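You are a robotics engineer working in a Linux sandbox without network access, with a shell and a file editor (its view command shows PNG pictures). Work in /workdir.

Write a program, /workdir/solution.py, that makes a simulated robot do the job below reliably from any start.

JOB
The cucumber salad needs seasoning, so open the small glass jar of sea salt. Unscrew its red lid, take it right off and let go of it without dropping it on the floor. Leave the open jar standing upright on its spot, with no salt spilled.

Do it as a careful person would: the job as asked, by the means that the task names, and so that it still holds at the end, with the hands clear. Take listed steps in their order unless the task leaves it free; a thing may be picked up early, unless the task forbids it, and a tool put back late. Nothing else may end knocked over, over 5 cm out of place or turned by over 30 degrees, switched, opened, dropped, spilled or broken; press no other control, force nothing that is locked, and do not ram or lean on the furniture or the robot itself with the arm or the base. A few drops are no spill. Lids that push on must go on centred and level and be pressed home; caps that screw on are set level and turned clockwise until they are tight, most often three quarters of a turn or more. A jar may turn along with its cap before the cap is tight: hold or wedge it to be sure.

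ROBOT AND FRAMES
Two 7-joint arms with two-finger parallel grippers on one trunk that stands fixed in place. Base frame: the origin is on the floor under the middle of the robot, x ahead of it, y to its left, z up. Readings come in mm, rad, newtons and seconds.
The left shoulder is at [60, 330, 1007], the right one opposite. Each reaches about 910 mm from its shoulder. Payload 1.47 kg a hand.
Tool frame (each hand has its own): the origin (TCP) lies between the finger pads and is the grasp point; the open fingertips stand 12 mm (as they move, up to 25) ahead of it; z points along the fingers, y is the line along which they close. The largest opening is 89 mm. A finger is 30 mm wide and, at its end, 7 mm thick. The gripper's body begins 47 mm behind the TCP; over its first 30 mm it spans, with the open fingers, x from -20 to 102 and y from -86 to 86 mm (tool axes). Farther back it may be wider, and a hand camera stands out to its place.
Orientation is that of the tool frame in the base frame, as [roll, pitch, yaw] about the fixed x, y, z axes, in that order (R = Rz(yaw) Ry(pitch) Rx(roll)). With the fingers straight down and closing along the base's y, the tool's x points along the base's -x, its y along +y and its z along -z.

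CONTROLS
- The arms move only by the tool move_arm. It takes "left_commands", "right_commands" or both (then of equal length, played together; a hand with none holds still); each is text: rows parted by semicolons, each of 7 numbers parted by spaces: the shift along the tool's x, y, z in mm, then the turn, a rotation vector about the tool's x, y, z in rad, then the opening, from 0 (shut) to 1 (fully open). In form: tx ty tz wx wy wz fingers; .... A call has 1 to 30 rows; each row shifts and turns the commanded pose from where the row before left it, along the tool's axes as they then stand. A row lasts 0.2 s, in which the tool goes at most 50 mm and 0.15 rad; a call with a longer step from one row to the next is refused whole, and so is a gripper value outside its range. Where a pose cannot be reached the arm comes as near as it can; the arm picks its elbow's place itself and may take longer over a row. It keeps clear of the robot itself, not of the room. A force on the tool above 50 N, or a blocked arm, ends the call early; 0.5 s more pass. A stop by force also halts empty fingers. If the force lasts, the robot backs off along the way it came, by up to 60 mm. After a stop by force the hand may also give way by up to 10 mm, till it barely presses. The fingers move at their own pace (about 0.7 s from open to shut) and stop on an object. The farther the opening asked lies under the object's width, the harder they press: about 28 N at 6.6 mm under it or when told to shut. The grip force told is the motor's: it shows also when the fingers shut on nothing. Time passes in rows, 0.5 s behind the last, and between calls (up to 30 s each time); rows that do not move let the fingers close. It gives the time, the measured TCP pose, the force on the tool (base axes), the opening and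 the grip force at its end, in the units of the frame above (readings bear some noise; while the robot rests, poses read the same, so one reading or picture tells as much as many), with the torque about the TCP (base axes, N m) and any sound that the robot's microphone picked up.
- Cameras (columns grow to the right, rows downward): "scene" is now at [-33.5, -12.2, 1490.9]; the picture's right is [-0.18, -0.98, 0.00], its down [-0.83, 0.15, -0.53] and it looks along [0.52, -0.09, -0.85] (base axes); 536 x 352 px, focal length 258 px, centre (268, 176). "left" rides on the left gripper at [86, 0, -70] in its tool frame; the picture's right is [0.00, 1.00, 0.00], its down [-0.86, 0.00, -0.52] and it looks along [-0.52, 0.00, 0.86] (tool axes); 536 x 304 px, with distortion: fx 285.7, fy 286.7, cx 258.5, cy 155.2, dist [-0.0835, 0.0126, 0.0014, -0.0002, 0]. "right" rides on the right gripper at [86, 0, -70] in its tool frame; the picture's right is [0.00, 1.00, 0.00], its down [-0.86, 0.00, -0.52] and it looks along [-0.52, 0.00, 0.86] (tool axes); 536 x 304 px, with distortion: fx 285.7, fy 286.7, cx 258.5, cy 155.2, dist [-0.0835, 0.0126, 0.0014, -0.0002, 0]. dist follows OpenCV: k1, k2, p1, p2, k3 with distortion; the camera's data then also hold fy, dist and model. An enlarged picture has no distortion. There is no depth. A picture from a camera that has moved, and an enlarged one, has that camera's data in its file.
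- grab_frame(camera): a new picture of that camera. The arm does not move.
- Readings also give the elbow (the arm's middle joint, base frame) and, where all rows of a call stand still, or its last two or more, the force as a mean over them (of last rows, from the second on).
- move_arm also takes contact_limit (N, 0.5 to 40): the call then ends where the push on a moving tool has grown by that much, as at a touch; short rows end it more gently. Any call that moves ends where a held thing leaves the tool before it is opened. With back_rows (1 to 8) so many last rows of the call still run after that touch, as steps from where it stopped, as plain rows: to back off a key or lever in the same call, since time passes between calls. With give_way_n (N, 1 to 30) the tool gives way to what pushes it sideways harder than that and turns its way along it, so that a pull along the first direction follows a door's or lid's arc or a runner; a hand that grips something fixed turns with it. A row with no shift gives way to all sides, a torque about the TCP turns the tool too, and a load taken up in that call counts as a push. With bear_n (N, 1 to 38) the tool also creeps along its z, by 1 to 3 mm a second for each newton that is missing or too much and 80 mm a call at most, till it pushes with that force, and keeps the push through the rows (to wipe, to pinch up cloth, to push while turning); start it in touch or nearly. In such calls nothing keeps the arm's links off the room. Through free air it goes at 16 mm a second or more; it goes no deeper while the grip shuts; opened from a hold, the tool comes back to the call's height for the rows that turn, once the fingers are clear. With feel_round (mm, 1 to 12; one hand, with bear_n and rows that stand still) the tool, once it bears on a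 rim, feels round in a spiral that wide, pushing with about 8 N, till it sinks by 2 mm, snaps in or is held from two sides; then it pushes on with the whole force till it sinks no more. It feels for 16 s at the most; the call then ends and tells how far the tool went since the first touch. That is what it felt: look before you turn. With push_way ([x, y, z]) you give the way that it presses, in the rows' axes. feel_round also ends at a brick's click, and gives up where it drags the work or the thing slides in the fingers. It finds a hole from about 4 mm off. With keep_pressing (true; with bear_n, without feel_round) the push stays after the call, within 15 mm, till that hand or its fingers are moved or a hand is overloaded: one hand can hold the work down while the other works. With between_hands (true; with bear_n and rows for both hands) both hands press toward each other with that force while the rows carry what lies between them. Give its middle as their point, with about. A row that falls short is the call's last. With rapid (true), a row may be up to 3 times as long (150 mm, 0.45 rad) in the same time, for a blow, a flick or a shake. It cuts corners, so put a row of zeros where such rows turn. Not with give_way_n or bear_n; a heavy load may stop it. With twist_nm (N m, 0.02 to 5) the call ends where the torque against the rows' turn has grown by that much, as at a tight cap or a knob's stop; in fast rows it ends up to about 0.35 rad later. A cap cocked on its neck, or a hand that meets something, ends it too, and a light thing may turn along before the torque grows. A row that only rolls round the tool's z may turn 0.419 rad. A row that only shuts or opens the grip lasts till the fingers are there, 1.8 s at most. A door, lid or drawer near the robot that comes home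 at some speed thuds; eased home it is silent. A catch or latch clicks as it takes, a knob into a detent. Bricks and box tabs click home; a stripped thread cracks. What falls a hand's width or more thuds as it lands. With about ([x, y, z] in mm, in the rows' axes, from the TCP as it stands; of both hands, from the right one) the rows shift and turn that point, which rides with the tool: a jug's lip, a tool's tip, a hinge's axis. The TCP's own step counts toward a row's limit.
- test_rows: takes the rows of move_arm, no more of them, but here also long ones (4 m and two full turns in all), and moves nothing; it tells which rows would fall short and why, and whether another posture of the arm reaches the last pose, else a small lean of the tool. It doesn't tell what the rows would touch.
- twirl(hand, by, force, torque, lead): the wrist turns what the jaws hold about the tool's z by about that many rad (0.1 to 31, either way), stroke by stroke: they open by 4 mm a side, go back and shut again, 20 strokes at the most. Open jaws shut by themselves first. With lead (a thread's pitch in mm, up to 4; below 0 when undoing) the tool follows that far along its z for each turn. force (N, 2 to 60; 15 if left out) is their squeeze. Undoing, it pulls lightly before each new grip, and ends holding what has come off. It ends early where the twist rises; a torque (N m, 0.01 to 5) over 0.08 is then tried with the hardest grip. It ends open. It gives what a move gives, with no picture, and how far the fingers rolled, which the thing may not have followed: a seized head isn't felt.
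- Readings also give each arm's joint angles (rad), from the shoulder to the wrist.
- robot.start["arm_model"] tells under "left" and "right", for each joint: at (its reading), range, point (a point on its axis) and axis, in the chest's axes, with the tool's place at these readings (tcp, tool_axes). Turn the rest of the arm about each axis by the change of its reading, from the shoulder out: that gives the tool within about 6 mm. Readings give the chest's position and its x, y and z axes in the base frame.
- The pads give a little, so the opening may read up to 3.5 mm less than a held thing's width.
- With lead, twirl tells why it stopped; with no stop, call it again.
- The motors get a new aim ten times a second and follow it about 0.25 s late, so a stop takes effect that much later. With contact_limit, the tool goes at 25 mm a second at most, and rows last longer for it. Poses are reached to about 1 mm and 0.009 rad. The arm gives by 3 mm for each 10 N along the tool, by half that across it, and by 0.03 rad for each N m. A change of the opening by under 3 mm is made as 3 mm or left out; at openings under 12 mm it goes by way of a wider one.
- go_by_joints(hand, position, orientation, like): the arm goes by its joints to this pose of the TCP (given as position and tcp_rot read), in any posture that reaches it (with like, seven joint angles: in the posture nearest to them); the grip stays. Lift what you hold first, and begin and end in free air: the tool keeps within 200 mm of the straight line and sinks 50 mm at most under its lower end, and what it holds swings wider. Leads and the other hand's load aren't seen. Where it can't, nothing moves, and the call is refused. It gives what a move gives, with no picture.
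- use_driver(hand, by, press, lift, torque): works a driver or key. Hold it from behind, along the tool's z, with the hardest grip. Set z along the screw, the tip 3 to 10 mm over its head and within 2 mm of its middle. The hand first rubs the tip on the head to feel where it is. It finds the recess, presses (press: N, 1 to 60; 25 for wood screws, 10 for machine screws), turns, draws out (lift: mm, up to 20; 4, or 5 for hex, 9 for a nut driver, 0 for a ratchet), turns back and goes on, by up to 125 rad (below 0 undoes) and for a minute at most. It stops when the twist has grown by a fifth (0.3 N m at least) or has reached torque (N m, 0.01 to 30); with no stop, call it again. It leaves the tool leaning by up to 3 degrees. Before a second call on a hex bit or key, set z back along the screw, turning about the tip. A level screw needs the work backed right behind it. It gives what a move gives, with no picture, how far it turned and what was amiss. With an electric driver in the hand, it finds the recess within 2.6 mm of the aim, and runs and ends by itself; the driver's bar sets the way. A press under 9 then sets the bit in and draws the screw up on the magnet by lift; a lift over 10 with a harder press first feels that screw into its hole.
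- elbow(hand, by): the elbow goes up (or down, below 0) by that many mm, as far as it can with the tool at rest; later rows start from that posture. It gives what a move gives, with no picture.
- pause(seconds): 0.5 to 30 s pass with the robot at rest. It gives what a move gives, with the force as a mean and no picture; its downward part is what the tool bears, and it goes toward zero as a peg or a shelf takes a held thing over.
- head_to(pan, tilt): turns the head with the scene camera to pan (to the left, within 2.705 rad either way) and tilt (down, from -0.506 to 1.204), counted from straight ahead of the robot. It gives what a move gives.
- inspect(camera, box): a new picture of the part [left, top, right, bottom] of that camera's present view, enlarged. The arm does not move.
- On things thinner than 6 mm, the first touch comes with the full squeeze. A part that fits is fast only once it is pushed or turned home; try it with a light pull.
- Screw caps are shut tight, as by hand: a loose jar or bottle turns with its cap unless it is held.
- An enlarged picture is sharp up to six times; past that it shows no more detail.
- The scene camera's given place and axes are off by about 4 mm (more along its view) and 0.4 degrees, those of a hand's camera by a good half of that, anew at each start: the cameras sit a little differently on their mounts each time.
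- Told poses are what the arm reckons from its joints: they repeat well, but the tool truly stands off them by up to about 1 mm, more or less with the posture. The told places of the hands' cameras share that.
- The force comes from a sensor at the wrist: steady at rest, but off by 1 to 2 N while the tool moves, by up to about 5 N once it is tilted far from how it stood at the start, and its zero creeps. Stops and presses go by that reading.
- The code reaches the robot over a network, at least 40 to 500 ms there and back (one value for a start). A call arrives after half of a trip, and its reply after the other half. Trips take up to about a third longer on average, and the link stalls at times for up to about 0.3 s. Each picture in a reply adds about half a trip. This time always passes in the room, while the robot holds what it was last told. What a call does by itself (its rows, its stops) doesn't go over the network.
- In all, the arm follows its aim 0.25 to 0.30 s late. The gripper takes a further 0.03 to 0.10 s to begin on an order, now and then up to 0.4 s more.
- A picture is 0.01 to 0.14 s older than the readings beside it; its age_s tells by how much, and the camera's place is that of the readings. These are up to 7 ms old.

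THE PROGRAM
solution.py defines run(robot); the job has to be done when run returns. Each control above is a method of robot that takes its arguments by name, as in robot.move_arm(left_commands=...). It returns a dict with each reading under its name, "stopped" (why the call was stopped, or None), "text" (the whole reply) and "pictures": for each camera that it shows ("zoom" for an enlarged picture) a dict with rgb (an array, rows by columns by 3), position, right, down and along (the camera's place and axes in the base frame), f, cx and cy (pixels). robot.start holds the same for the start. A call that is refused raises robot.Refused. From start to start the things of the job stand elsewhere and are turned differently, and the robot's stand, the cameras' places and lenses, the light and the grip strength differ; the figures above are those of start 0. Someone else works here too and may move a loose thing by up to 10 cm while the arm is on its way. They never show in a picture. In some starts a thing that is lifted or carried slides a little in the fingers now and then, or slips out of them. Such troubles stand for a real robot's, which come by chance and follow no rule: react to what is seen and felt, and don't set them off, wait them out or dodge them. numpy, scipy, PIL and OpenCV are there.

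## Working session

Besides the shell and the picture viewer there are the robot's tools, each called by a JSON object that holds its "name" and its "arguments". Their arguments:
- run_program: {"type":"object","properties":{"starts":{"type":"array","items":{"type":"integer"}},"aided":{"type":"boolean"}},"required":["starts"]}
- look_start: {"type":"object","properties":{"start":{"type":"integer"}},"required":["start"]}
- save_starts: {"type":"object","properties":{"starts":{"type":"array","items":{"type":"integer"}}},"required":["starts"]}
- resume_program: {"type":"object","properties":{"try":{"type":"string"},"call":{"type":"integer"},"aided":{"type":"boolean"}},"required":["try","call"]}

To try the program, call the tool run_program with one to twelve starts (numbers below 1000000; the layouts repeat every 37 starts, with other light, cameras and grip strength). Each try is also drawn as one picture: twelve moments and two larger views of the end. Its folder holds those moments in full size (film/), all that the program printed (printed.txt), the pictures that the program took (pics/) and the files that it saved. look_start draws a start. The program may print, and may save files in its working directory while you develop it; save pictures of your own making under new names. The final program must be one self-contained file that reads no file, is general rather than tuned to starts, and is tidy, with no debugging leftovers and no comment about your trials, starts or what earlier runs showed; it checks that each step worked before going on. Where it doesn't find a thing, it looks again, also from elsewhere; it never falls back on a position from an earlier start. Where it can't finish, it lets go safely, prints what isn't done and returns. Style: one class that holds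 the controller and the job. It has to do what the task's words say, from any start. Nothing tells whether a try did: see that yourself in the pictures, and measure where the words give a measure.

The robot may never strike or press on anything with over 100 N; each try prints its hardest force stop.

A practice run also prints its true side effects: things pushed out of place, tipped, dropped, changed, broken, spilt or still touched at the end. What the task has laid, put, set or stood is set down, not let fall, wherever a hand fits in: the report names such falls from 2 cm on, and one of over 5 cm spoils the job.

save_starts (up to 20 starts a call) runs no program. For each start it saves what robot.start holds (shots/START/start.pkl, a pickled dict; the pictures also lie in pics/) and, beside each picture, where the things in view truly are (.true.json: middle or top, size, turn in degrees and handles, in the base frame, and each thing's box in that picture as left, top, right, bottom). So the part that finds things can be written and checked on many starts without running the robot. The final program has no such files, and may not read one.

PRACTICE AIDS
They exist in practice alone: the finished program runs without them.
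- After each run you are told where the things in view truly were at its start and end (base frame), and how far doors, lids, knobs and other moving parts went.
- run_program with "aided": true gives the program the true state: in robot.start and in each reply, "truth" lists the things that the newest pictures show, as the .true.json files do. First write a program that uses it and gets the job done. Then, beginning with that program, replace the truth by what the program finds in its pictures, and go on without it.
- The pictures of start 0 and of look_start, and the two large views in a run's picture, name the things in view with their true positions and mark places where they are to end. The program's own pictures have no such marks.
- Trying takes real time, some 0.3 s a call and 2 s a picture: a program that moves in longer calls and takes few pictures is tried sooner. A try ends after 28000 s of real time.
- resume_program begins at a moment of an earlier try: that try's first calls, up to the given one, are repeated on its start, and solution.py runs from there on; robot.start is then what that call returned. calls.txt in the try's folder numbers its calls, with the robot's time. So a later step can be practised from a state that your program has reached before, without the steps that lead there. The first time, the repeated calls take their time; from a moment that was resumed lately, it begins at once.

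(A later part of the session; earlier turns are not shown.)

```bash
cd /workdir && ls runs | tail -15 && wc -l dev/sol.py && cat dev/sol.py
```

```text
010_start11
010_start13
010_start15
010_start3
010_start4
010_start5
010_start6
010_start7
010_start8
011_start0
011_start1
011_start10
011_start5
011_start7
011_start8
702 dev/sol.py
"""Open the jar of sea salt.

One hand holds the jar from the side while the other unscrews the red lid from above and lays it
on the worktop. A jar that the two hands cannot both reach is brought nearer and put back after.
Lengths are in mm, angles in rad and forces in N, all in the base frame.
"""
import itertools

import cv2
import numpy as np
from scipy.optimize import least_squares
from scipy.spatial.transform import Rotation

TAKE_OFF, LAY_DOWN, STAND = "take the lid off", "lay it on the worktop", "leave the open jar on its spot"

HANDS = ("left", "right")
OTHER = {"left": "right", "right": "left"}
INWARD = {"left": -1.0, "right": 1.0}  # sense of a turn, seen from above, toward the other arm
UP = np.array([0.0, 0.0, 1.0])

# The jar. Its place is the middle of the shut lid's top.
JAR_WIDTH, JAR_HEIGHT = 58.0, 106.0
LID_WIDTH, LID_HEIGHT = 51.0, 15.0
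RING_THICKNESS = 4.0
SPOT_RADIUS = 16.0
THREAD_PITCH, THREAD_TURN = 3.4, 1.5 * np.pi
# Red outlines, as the heights of two circles as wide as the lid, counted from the lid's top.
SHUT_JAR = (0.0, -19.5)  # the lid and the ring under it
OPEN_JAR = (-18.0, -19.5)  # the ring, which stays on the neck
LOOSE_LID = (0.0, -LID_HEIGHT)

# The hand that holds the jar.
FULL_OPENING = 89.0
HOLD_TILT = np.radians(9)
HOLD_HEIGHT = 55.0
APPROACH = ((150, 200), (135, 90), (110, 0), (55, 0), (6, 0))  # TCP behind the jar, above the hold
CARRY_HEIGHT = 15.0
SIDE_REACH = 910.0
BERTHS = (15.0, -35.0)  # kept from other things; where room is short, the hand's rim may overhang them

# The hand that turns the lid.
GRIP_ABOVE_LID = 10.5  # TCP above the lid's top: the fingertips then end just short of the ring
HOVER_ABOVE_LID = 55.0
LID_OPENING = 68.0
HALF_STROKE = np.radians(35)  # a wider swing would take the fingers into the other hand's camera
DOWN_REACH = (300.0, 618.0)  # from the shoulder, with the fingers pointing down

# The arms. Both read the same angles in mirrored postures.
ARM_RADIUS = 75.0
PARKED = (-0.8, -0.35, 0.0, 1.55, 0.0, 1.94)
SIDE_POSTURE = (0.0, 0.3, 0.0, 2.0, 1.8, 1.0, -2.4)
DOWN_POSTURE = (0.0, 0.1, 0.0, 1.5, 0.0, 1.5, 0.0)
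EASY_JOINTS = ((-2.0, -1.2, -1.0, 0.5, -2.6, 0.3, -2.85), (2.0, 1.3, 1.0, 2.85, 2.6, 2.4, 2.85))

# The map of the worktop.
CELL = 10.0
GRID = np.stack(np.meshgrid(np.arange(100, 1200, CELL), np.arange(-1000, 1000, CELL), indexing="ij"), -1)


class JarOpener:
    """The controller and the job."""

    def __init__(self, robot):
        self.robot = robot
        self.state = dict(robot.start)
        self.opening = {hand: FULL_OPENING for hand in HANDS}
        self.parked = {hand: False for hand in HANDS}
        chest = np.array(self.state["chest position"])
        axes = np.array(self.state["chest axes"])
        self.arms = {
            hand: {
                "at": np.array(arm["at"]),
                "points": chest + np.array(arm["point"]) @ axes,
                "axes": np.array(arm["axis"]) @ axes,
                "tcp": chest + np.array(arm["tcp"]) @ axes,
                "tool": (np.array(arm["tool_axes"]) @ axes).T,
            }
            for hand, arm in robot.start["arm_model"].items()
        }
        self.outline = SHUT_JAR
        self.jar = None  # where the jar stands now
        self.spot = None  # where it has to end
        self.room = None  # per map cell: distance to anything that is not bare worktop
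        self.clearance = None  # per map cell: distance to the things on the worktop
        self.holder = self.turner = self.carrier = None
        self.heading = {}  # per hand: the way its fingers point when it holds the jar
        self.work_place = None  # None if the jar is opened on its spot
        self.lid_place = None
        self.undone = [TAKE_OFF, LAY_DOWN, STAND]

    # ------------------------------------------------------------------ geometry

    @staticmethod
    def along(angle):
        return np.array([np.cos(angle), np.sin(angle), 0.0])

    @staticmethod
    def apart(a, b):
        """Level distance between points."""
        return np.linalg.norm(np.asarray(a)[..., :2] - np.asarray(b)[..., :2], axis=-1)

    def reach(self, hand, place):
        return self.apart(place, self.arms[hand]["points"][0])

    def bearing(self, hand, place):
        offset = place - self.arms[hand]["points"][0]
        return np.arctan2(offset[1], offset[0])

    def side_pose(self, place, heading, back, up):
        """A pose with the fingers pointing at a jar from the side and the camera on top."""
        ahead = self.along(heading)
        z = ahead * np.cos(HOLD_TILT) - UP * np.sin(HOLD_TILT)
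        x = ahead * np.sin(HOLD_TILT) + UP * np.cos(HOLD_TILT)
        position = place - back * ahead + (HOLD_HEIGHT - JAR_HEIGHT + up) * UP
        return position, np.column_stack([x, np.cross(z, x), z])

    def down_axes(self, camera_side):
        x = self.along(camera_side)
        return np.column_stack([x, np.cross(-UP, x), -UP])

    def forward(self, hand, joints):
        """The tool's position and axes at these joint angles, and the joints' points and axes."""
        arm = self.arms[hand]
        turns = Rotation.from_rotvec(arm["axes"] * (joints - arm["at"])[:, None]).as_matrix()
        turn, shift, points, axes = np.eye(3), np.zeros(3), [], []
        for point, axis, own_turn in zip(arm["points"], arm["axes"], turns):
            points.append(turn @ point + shift)
            axes.append(turn @ axis)
            shift = shift + turn @ (point - own_turn @ point)
            turn = turn @ own_turn
        return turn @ arm["tcp"] + shift, turn @ arm["tool"], np.array(points), np.array(axes)

    def posture(self, hand, position, axes):
        """Elbow-up joint angles for a pose, well inside the joints' ranges, or None."""
        pointing_down = axes[2, 2] < -0.9
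        joints = np.array(DOWN_POSTURE if pointing_down else SIDE_POSTURE)
        wrist = self.bearing(hand, position - 250 * axes[:, 2])
        joints[0] = INWARD[hand] * wrist
        if pointing_down:
            joints[6] = -INWARD[hand] * np.angle(complex(*axes[:2, 0]) * np.exp(-1j * wrist))
        weight = np.repeat([1 / 300, 1.0], 3)
        for _ in range(25):
            tcp, tool, points, hinges = self.forward(hand, joints)
            error = weight * np.r_[position - tcp, Rotation.from_matrix(axes @ tool.T).as_rotvec()]
            if np.linalg.norm(error) < 0.003:
                easy = np.all(joints > EASY_JOINTS[0]) and np.all(joints < EASY_JOINTS[1])
                return joints if easy else None
            jacobian = weight[:, None] * np.hstack([np.cross(hinges, tcp - points), hinges]).T
            jacobian[:, 2] = 0.0
            change = jacobian.T @ np.linalg.solve(jacobian @ jacobian.T + 1e-3 * np.eye(6), error)
            joints = joints + change * min(1.0, 0.3 / np.abs(change).max())
        return None

    # ------------------------------------------------------------------ motion

    def call(self, name, **arguments):
        reply = getattr(self.robot, name)(**arguments)
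        self.state.update(reply)
        return reply

    def position(self, hand):
        return np.array(self.state[hand + "_position"])

    def axes(self, hand):
        return Rotation.from_euler("xyz", self.state[hand + "_tcp_rot"]).as_matrix()

    def force(self, hand):
        return np.array(self.state[hand + "_contact_force"])

    def holds(self, hand, width):
        return self.opening[hand] == 0 and abs(self.state[hand + "_grip_width"] - width + 1) < 4

    def move(self, hand, position, axes=None, step=30.0, **limits):
        """Go straight to a pose, by so many mm a row. False if the move was stopped."""
        start = self.axes(hand)
        shift = position - self.position(hand)
        turn = np.zeros(3) if axes is None else Rotation.from_matrix(start.T @ axes).as_rotvec()
        count = int(max(1, np.ceil(np.linalg.norm(shift) / step), np.ceil(np.linalg.norm(turn) / 0.14)))
        rows = []
        for row in range(count):
            now = start @ Rotation.from_rotvec(turn * row / count).as_matrix()
            values = (*now.T @ shift / count, *turn / count, self.opening[hand] / FULL_OPENING)
            rows.append(" ".join(f"{value:.4f}" for value in values))
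        self.parked[hand] = False
        for first in range(0, count, 30):
            commands = {hand + "_commands": "; ".join(rows[first:first + 30])}
            if self.call("move_arm", **commands, **limits)["stopped"]:
                return False
        return True

    def shift(self, hand, by, **options):
        return self.move(hand, self.position(hand) + by, **options)

    def travel(self, hand, position, axes=None, **options):
        """A move through free air, which has to arrive."""
        if not self.move(hand, position, axes, **options):
            raise RuntimeError(f"the {hand} hand was stopped: {self.state['stopped']}")
        if np.linalg.norm(self.position(hand) - position) > 8:
            raise RuntimeError(f"the {hand} hand fell short of its aim")

    def swing(self, hand, position, axes, joints=None):
        """A long move by the joints, high above the worktop."""
        joints = self.posture(hand, position, axes) if joints is None else joints
        if joints is None:
            raise RuntimeError(f"the {hand} arm has no posture for its aim")
        self.parked[hand] = False
        reply = self.call("go_by_joints", hand=hand, position=position.tolist(), like=joints.tolist(),
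                          orientation=Rotation.from_matrix(axes).as_euler("xyz").tolist())
        if reply["stopped"]:
            raise RuntimeError(f"the {hand} arm was stopped: {reply['stopped']}")

    def park(self, hand):
        """Take a raised hand out to its side, clear of the work and of the head's view."""
        if not self.parked[hand]:
            joints = np.array([*PARKED, np.clip(self.state[hand + "_joint angles"][6], -2.7, 2.7)])
            self.swing(hand, *self.forward(hand, joints)[:2], joints)
            self.parked[hand] = True

    def set_grip(self, hand, opening):
        self.opening[hand] = opening
        self.call("move_arm", **{hand + "_commands": f"0 0 0 0 0 0 {opening / FULL_OPENING:.4f}"})

    def touch_down(self, hand, depth):
        """Lower what a hand holds until it bears on something. False if it meets nothing."""
        return not self.shift(hand, -depth * UP, step=1.5, contact_limit=4)

    # ------------------------------------------------------------------ vision

    @staticmethod
    def lens(picture):
        matrix = np.array([[picture["f"], 0, picture["cx"]],
                           [0, picture.get("fy", picture["f"]), picture["cy"]], [0, 0, 1.0]])
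        return matrix, np.array(picture.get("dist", np.zeros(5)), float)

    @staticmethod
    def camera_axes(picture):
        return np.array([picture["right"], picture["down"], picture["along"]], float)

    def project(self, picture, points):
        """Pixels at which points show."""
        local = (points.reshape(-1, 3) - picture["position"]) @ self.camera_axes(picture).T
        local[:, 2] = np.maximum(local[:, 2], 1.0)
        pixels = cv2.projectPoints(local, np.zeros(3), np.zeros(3), *self.lens(picture))[0]
        return pixels.reshape(*points.shape[:-1], 2) - 0.5

    def red_patches(self, picture, outline):
        """Masks of the deep red patches, largest first, each with the pieces that lie close to it."""
        rgb = picture["rgb"].astype(float)
        rest = rgb[..., 1:].max(-1)
        redness = rgb[..., 0] - rest
        edge = 0.5 * cv2.dilate(redness, np.ones((5, 5)))
        mask = ((redness > np.maximum(edge, 25)) & (rest < 0.45 * rgb[..., 0])).astype(np.uint8)
        if outline == OPEN_JAR:  # the ring is thin, so what is thick is the lid that lies behind it
            thick = max(2.0, RING_THICKNESS * picture["f"] / np.linalg.norm(self.jar - picture["position"]))
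            core = cv2.distanceTransform(mask, cv2.DIST_L2, 5) > thick
            mask[cv2.distanceTransform((~core).astype(np.uint8), cv2.DIST_L2, 5) < 1.6 * thick] = 0
        _, labels, stats, _ = cv2.connectedComponentsWithStats(mask)
        areas = np.r_[0, stats[1:, cv2.CC_STAT_AREA]]
        patches = []
        while areas.max() >= 25 and len(patches) < 6:
            seed = np.argmax(areas)
            gap = cv2.distanceTransform((labels != seed).astype(np.uint8), cv2.DIST_L2, 3)
            pieces = np.unique(labels[gap < 0.2 * stats[seed, 2:4].max()])
            pieces = pieces[areas[pieces] > 0.08 * areas[seed]]
            patches.append(np.isin(labels, pieces))
            areas[pieces] = 0
        return patches

    def fit(self, picture, patch, outline):
        """Place an outline so that it wraps a patch. Gives its place and the share that fits."""
        angles = np.linspace(0, 2 * np.pi, 60, endpoint=False)
        ways = np.column_stack([np.cos(angles), np.sin(angles)])
        circles = np.vstack([np.column_stack([ways * LID_WIDTH / 2, np.full(len(ways), height)])
                             for height in outline])
        pixels = cv2.convexHull(cv2.findNonZero(patch.astype(np.uint8))).reshape(-1, 2)
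        rays = cv2.undistortPoints(pixels[:, None] + 0.5, *self.lens(picture)).reshape(-1, 2)
        extents = rays @ ways.T
        cut = np.any((pixels < 1) | (pixels > np.array(patch.shape[::-1]) - 2), axis=1)
        whole = ~cut[extents.argmax(0)]
        extent = extents.max(0) + 0.3 / picture["f"]
        camera, axes = np.array(picture["position"]), self.camera_axes(picture)
        depth = LID_WIDTH / (extent + np.roll(extent, len(ways) // 2)).max()
        guess = camera + depth * np.r_[(rays.min(0) + rays.max(0)) / 2, 1] @ axes - np.mean(outline) * UP
        if whole.mean() < 0.45:
            return guess, 0.0

        def misfit(place):
            local = (circles + place - camera) @ axes.T
            return depth * (((local[:, :2] / np.maximum(local[:, 2:], 1.0)) @ ways.T).max(0) - extent)[whole]

        tolerance = 0.7 + depth / picture["f"]
        found = least_squares(misfit, guess, loss="cauchy", f_scale=tolerance / 2)
        return found.x, np.mean(np.abs(found.fun) < tolerance)

    def enlarge(self, camera, patch):
        """A closer picture of a small patch."""
        left, top, width, height = cv2.boundingRect(patch.astype(np.uint8))
        size = np.array(patch.shape[::-1])
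        half = size * max(1 / 12, 0.8 * max(width, height) / size[1])
        middle = np.clip([left + width / 2, top + height / 2], half, size - half)
        box = [int(value) for value in (*(middle - half), *(middle + half))]
        return self.call("inspect", camera=camera, box=box)["pictures"]["zoom"]

    def look(self, camera, outline, near=None, within=(150.0, 25.0)):
        """Where one camera sees this outline: near a place (level, in height) or anywhere in reach."""
< truncated lines 323-416 >
...10, 10, -15, 15, -20, 20):
            heading = self.bearing(hand, route[0]) + INWARD[hand] * np.radians(lean + change)
            middles, radii = self.footprint(route, heading)
            if np.any(self.on_map(self.clearance, middles) < radii + berth):
                continue
            if for_turning and abs(heading - self.bearing(OTHER[hand], route[-1])) > np.radians(145):
                continue
            poses = (self.side_pose(place, heading, *stage)
                     for stage in APPROACH[::-2] for place in (route[0], route[-1]))
            if all(self.posture(hand, *pose) is not None for pose in poses):
                return heading
        return None

    def pick_lid_place(self, hand, place, heading, footprints):
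        """The nearest bare spot for the lid, beyond the jar and off the other hand's ways."""
        cells = GRID[(self.room > 80) & (self.clearance > 110)]
        cells = cells[(self.apart(cells, place) < 280) & ((cells - place[:2]) @ self.along(heading)[:2] > 0)]
        cells = cells[(self.reach(hand, cells) > DOWN_REACH[0]) & (self.reach(hand, cells) < DOWN_REACH[1])]
        for middles, radii in footprints:
            cells = cells[np.all(self.apart(cells[:, None], middles) > radii + 80, axis=1)]
        if not len(cells):
            return None
        cost = self.apart(cells, place) - 0.5 * np.minimum(self.on_map(self.room, cells), 150)
        return cells[np.argmin(cost)]

    def plan(self):
        """Share out the work: on the jar's spot, else at the nearest place that suits. False if none does."""
        cells = GRID[::2, ::2][self.room[::2, ::2] > 100]
        cells = cells[(self.apart(cells, self.jar) > 30) & (self.apart(cells, self.jar) < 400)]
        places = [np.r_[cell, self.jar[2]] for cell in cells[np.argsort(self.apart(cells, self.jar))]]
        options = [(None, False)] + [(place, handover) for handover in (False, True) for place in places]
        for berth, (work_place, handover) in itertools.product(BERTHS, options):
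            place = self.jar if work_place is None else work_place
            margin = 0 if work_place is None else 25
            route = np.linspace(self.jar, place, 8)
            for turner in sorted(HANDS, key=lambda hand: self.reach(hand, place)):
                holder = OTHER[turner]
                if not DOWN_REACH[0] + margin < self.reach(turner, place) < DOWN_REACH[1] - margin:
                    continue
                routes = {holder: route[-1:], turner: route} if handover else {holder: route}
                headings = {hand: self.pick_heading(hand, way, hand == holder, berth)
                            for hand, way in routes.items()}
                if None in headings.values():
                    continue
                footprints = [self.footprint(way, headings[hand]) for hand, way in routes.items()]
                lid_place = self.pick_lid_place(turner, place, headings[holder], footprints)
                if lid_place is not None:
                    self.holder, self.turner, self.carrier = holder, turner, turner if handover else holder
                    self.heading, self.work_place, self.lid_place = headings, work_place, lid_place
                    return True
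        return False

    # ------------------------------------------------------------------ the jar

    def grasp_jar(self, hand, stages):
        """Close in on the jar, looking at every stage, and grip it. False if it is not where it was."""
        for back, up in stages:
            pose = self.side_pose(self.jar, self.heading[hand], back, up)
            if (back, up) == APPROACH[0]:
                self.swing(hand, *pose)
            elif not self.move(hand, *pose, step=20, **({} if up else {"contact_limit": 8})):
                return False
            seen = self.look(hand, self.outline, self.jar, (25, 25) if up else (12, 8))
            if seen is None:
                return False
            self.jar = seen
        if not self.move(hand, *self.side_pose(self.jar, self.heading[hand], *APPROACH[-1]), contact_limit=8):
            return False
        self.set_grip(hand, 0.0)
        seen = self.look(hand, self.outline, self.jar, (12, 8))
        if seen is None or not self.holds(hand, JAR_WIDTH):
            return False
        self.jar = seen
        return True

    def withdraw(self, hand):
        """Open a hand that points at the jar, draw it back and raise it."""
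        if self.opening[hand] < FULL_OPENING:
            self.set_grip(hand, FULL_OPENING)
        ahead = self.along(self.heading[hand])
        place = self.position(hand)
        back = (self.jar - place) @ ahead
        height = self.side_pose(self.jar, 0.0, *APPROACH[0])[0][2]
        if back < 60:
            self.travel(hand, place - (70 - back) * ahead + 10 * UP, step=15)
        if place[2] < height - 10:
            self.travel(hand, place - max(APPROACH[0][0] - back, 0) * ahead + (height - place[2]) * UP)

    def seek_jar(self):
        """Find the jar, plan for where it stands and grip it. Begin anew if it is moved meanwhile."""
        for _ in range(5):
            for hand in HANDS:
                self.park(hand)
            self.find_jar()
            self.map_worktop()
            if self.plan():
                if self.grasp_jar(self.carrier, APPROACH):
                    return
                self.withdraw(self.carrier)
        raise RuntimeError("the jar could not be reached and gripped")

    def locate_jar(self, hand):
        """Find the jar again, first with the camera of a hand that has drawn back from it."""
        seen = self.look(hand, self.outline, self.jar, (150, 15))
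        if seen is None:
            self.find_jar()
        else:
            self.jar = seen

    def take_jar(self, hand, stages):
        """Get hold of the jar again, wherever it now stands."""
        self.park(OTHER[hand])
        for _ in range(4):
            if self.grasp_jar(hand, stages):
                return
            self.withdraw(hand)
            self.locate_jar(hand)
            stages = APPROACH
        raise RuntimeError("the jar could not be gripped again")

    def carry_jar(self, hand, place):
        """Carry the gripped jar to a place, stand it there and open the fingers round it."""
        for _ in range(5):
            offset = self.jar - self.position(hand)
            goal = np.r_[(place - offset)[:2], self.position(hand)[2] + CARRY_HEIGHT]
            if self.shift(hand, CARRY_HEIGHT * UP, step=5):
                self.move(hand, goal, step=12)
            if self.holds(hand, JAR_WIDTH):
                self.touch_down(hand, CARRY_HEIGHT + 6)
            self.set_grip(hand, FULL_OPENING)
            self.jar = np.r_[(self.position(hand) + offset)[:2], self.jar[2]]
            seen = self.look(hand, self.outline, self.jar, (12, 8))
            if seen is not None:
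                self.jar = seen
                if self.apart(seen, place) < 0.7 * SPOT_RADIUS:
                    return
            self.take_jar(hand, APPROACH[-1:])
        raise RuntimeError("the jar could not be carried to its place")

    def hand_over(self, giver, taker):
        """Pass the standing jar from the fingers of one hand into the grip of a hand."""
        if giver == taker:
            self.take_jar(taker, APPROACH[-1:])
        else:
            self.withdraw(giver)
            self.take_jar(taker, APPROACH)

    def leave_jar(self):
        """Leave the held jar standing on its spot, with the hands clear of it."""
        hand = self.carrier
        if self.work_place is None or hand != self.holder:
            self.touch_down(self.holder, 6)
        if hand != self.holder:
            self.hand_over(self.holder, hand)
        for _ in range(3):
            if self.apart(self.jar, self.spot) > SPOT_RADIUS:
                self.carry_jar(hand, self.spot)
            self.withdraw(hand)
            self.locate_jar(hand)
            if self.apart(self.jar, self.spot) <= SPOT_RADIUS:
                return
            self.take_jar(hand, APPROACH)
        raise RuntimeError("the open jar does not stay on its spot")

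    # ------------------------------------------------------------------ the lid

    def stroke_ends(self):
        """Where the turning hand's camera points at the start and the end of a stroke."""
        heading = self.heading[self.holder]
        bearing = self.bearing(self.turner, self.jar)
        limit = EASY_JOINTS[1][6] - 0.05
        return np.clip([heading - HALF_STROKE, heading + HALF_STROKE], bearing - limit, bearing + limit)

    def raised(self, hand, place):
        """A point high over a place, drawn in as far as a hand that points down needs it."""
        inward = max(self.reach(hand, place) - 500, 0) * self.along(self.bearing(hand, place))
        return np.r_[(place - inward)[:2], self.jar[2] + 150]

    def reach_lid(self):
        """Bring the turning hand over the lid on the jar, and give the lid's place."""
        hand, axes = self.turner, self.down_axes(self.stroke_ends()[0])
        if self.parked[hand]:
            self.swing(hand, self.raised(hand, self.jar), axes)
        self.opening[hand] = LID_OPENING
        self.travel(hand, self.jar + HOVER_ABOVE_LID * UP, axes)
        views = [self.look(camera, SHUT_JAR, self.jar, (12, 12)) for camera in HANDS]
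        views = [view for view in views if view is not None]
        if not views:
            raise RuntimeError("the lid is not to be seen on the jar")
        return np.mean(views, axis=0)

    def ease(self, hand, free_force):
        """Give way to the sideways force on the gripped lid, so that the hand is on its axis."""
        push = (self.force(hand) - free_force) * (1, 1, 0)
        if np.linalg.norm(push) > 3:
            self.shift(hand, np.clip(0.25 * push, -3, 3))

    def unscrew_lid(self, least_turn):
        """Turn the lid stroke by stroke, by so much at least, until a light pull takes it off."""
        hand = self.turner
        start, end = self.stroke_ends()
        rise = THREAD_PITCH * (end - start) / (2 * np.pi) * UP
        grip = self.reach_lid() + GRIP_ABOVE_LID * UP
        self.travel(hand, grip, self.down_axes(start), step=8, contact_limit=6)
        for stroke in range(1, 15):
            free_force = self.force(hand)
            self.set_grip(hand, 0.0)
            if not (self.holds(hand, LID_WIDTH) and self.holds(self.holder, JAR_WIDTH)):
                raise RuntimeError("the fingers do not have the lid and the jar")
            self.ease(hand, free_force)
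            turned = Rotation.from_rotvec((end - start) * UP).as_matrix() @ self.axes(hand)
            if not self.shift(hand, rise, axes=turned):
                raise RuntimeError(f"turning the lid was stopped: {self.state['stopped']}")
            self.ease(hand, free_force)
            grip = np.r_[self.position(hand)[:2], (grip + rise)[2]]
            if stroke * (end - start) >= least_turn:
                if self.shift(hand, 12 * UP, step=1, contact_limit=4) or not self.holds(hand, LID_WIDTH):
                    return
                self.move(hand, grip, step=3)
            self.set_grip(hand, LID_OPENING - 4)
            self.travel(hand, grip, self.down_axes(start))
        raise RuntimeError("the lid does not come off")

    def lay_lid_down(self):
        """Take the lid aside, set it on the worktop and raise the open hand."""
        hand = self.turner
        high = self.jar[2] + GRIP_ABOVE_LID + 28
        low = self.jar[2] - JAR_HEIGHT + LID_HEIGHT + GRIP_ABOVE_LID + 15
        for _ in range(3):
            if not self.holds(hand, LID_WIDTH):
                self.call("pause", seconds=3)  # it has slipped out, and may still be rolling
                break
            way = ((np.r_[self.position(hand)[:2], high], None),
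                   (np.r_[self.lid_place, high], self.down_axes(self.heading[self.holder])),
                   (np.r_[self.lid_place, low], None))
            if all(self.move(hand, *pose, step=20) for pose in way) and self.touch_down(hand, 30):
                break
        else:
            raise RuntimeError("the lid could not be brought to the worktop")
        self.set_grip(hand, LID_OPENING)
        self.travel(hand, np.r_[self.position(hand)[:2], self.jar[2] + HOVER_ABOVE_LID])

    def sees_lid_lying(self, camera):
        aim = np.r_[self.lid_place, self.jar[2] - JAR_HEIGHT + LID_HEIGHT]
        return self.look(camera, LOOSE_LID, aim, (600, 30)) is not None

    def remove_lid(self):
        """Take the lid off and the turning hand away. True if the lid is seen on the worktop."""
        hand = self.turner
        for least_turn in (THREAD_TURN, 0.0, 0.0, 0.0):  # it may slip back onto the neck
            self.unscrew_lid(least_turn)
            self.lay_lid_down()
            lying = self.sees_lid_lying(hand)
            if lying or self.look(self.holder, OPEN_JAR, self.jar, (50, 8)) is not None:
                self.outline = OPEN_JAR
                self.travel(hand, self.raised(hand, self.position(hand)))
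                self.park(hand)
                return lying or self.sees_lid_lying(self.holder) or self.sees_lid_lying("scene")
        raise RuntimeError("the jar's mouth is still covered")

    # ------------------------------------------------------------------ the job

    def open_jar(self):
        self.seek_jar()
        self.spot = self.jar
        if self.work_place is not None:
            self.carry_jar(self.carrier, self.work_place)
            self.hand_over(self.carrier, self.holder)
        if self.remove_lid():
            self.undone.remove(LAY_DOWN)
        self.undone.remove(TAKE_OFF)
        self.leave_jar()
        self.undone.remove(STAND)

    def let_go(self):
        """Set down whatever the hands hold, open them and draw them clear."""
        for hand in (self.turner, self.holder):
            if hand is None or self.parked[hand]:
                continue
            try:
                if self.holds(hand, LID_WIDTH) or self.holds(hand, JAR_WIDTH):
                    self.touch_down(hand, JAR_HEIGHT + 40)
                if self.axes(hand)[2, 2] > -0.9:
                    self.withdraw(hand)
                else:
                    self.set_grip(hand, LID_OPENING)
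                    self.move(hand, np.r_[self.position(hand)[:2], self.jar[2] + 100])
            except (RuntimeError, self.robot.Refused) as trouble:
                print(f"The {hand} hand is not clear, as {trouble}.")

    def run(self):
        try:
            self.open_jar()
        except (RuntimeError, self.robot.Refused) as trouble:
            print(f"Stopped, as {trouble}.")
            self.let_go()
        if self.undone:
            print(f"Not done, or not seen to be done: {', '.join(self.undone)}.")
        else:
            print("The jar stands open on its spot and its lid lies on the worktop.")


def run(robot):
    JarOpener(robot).run()
```

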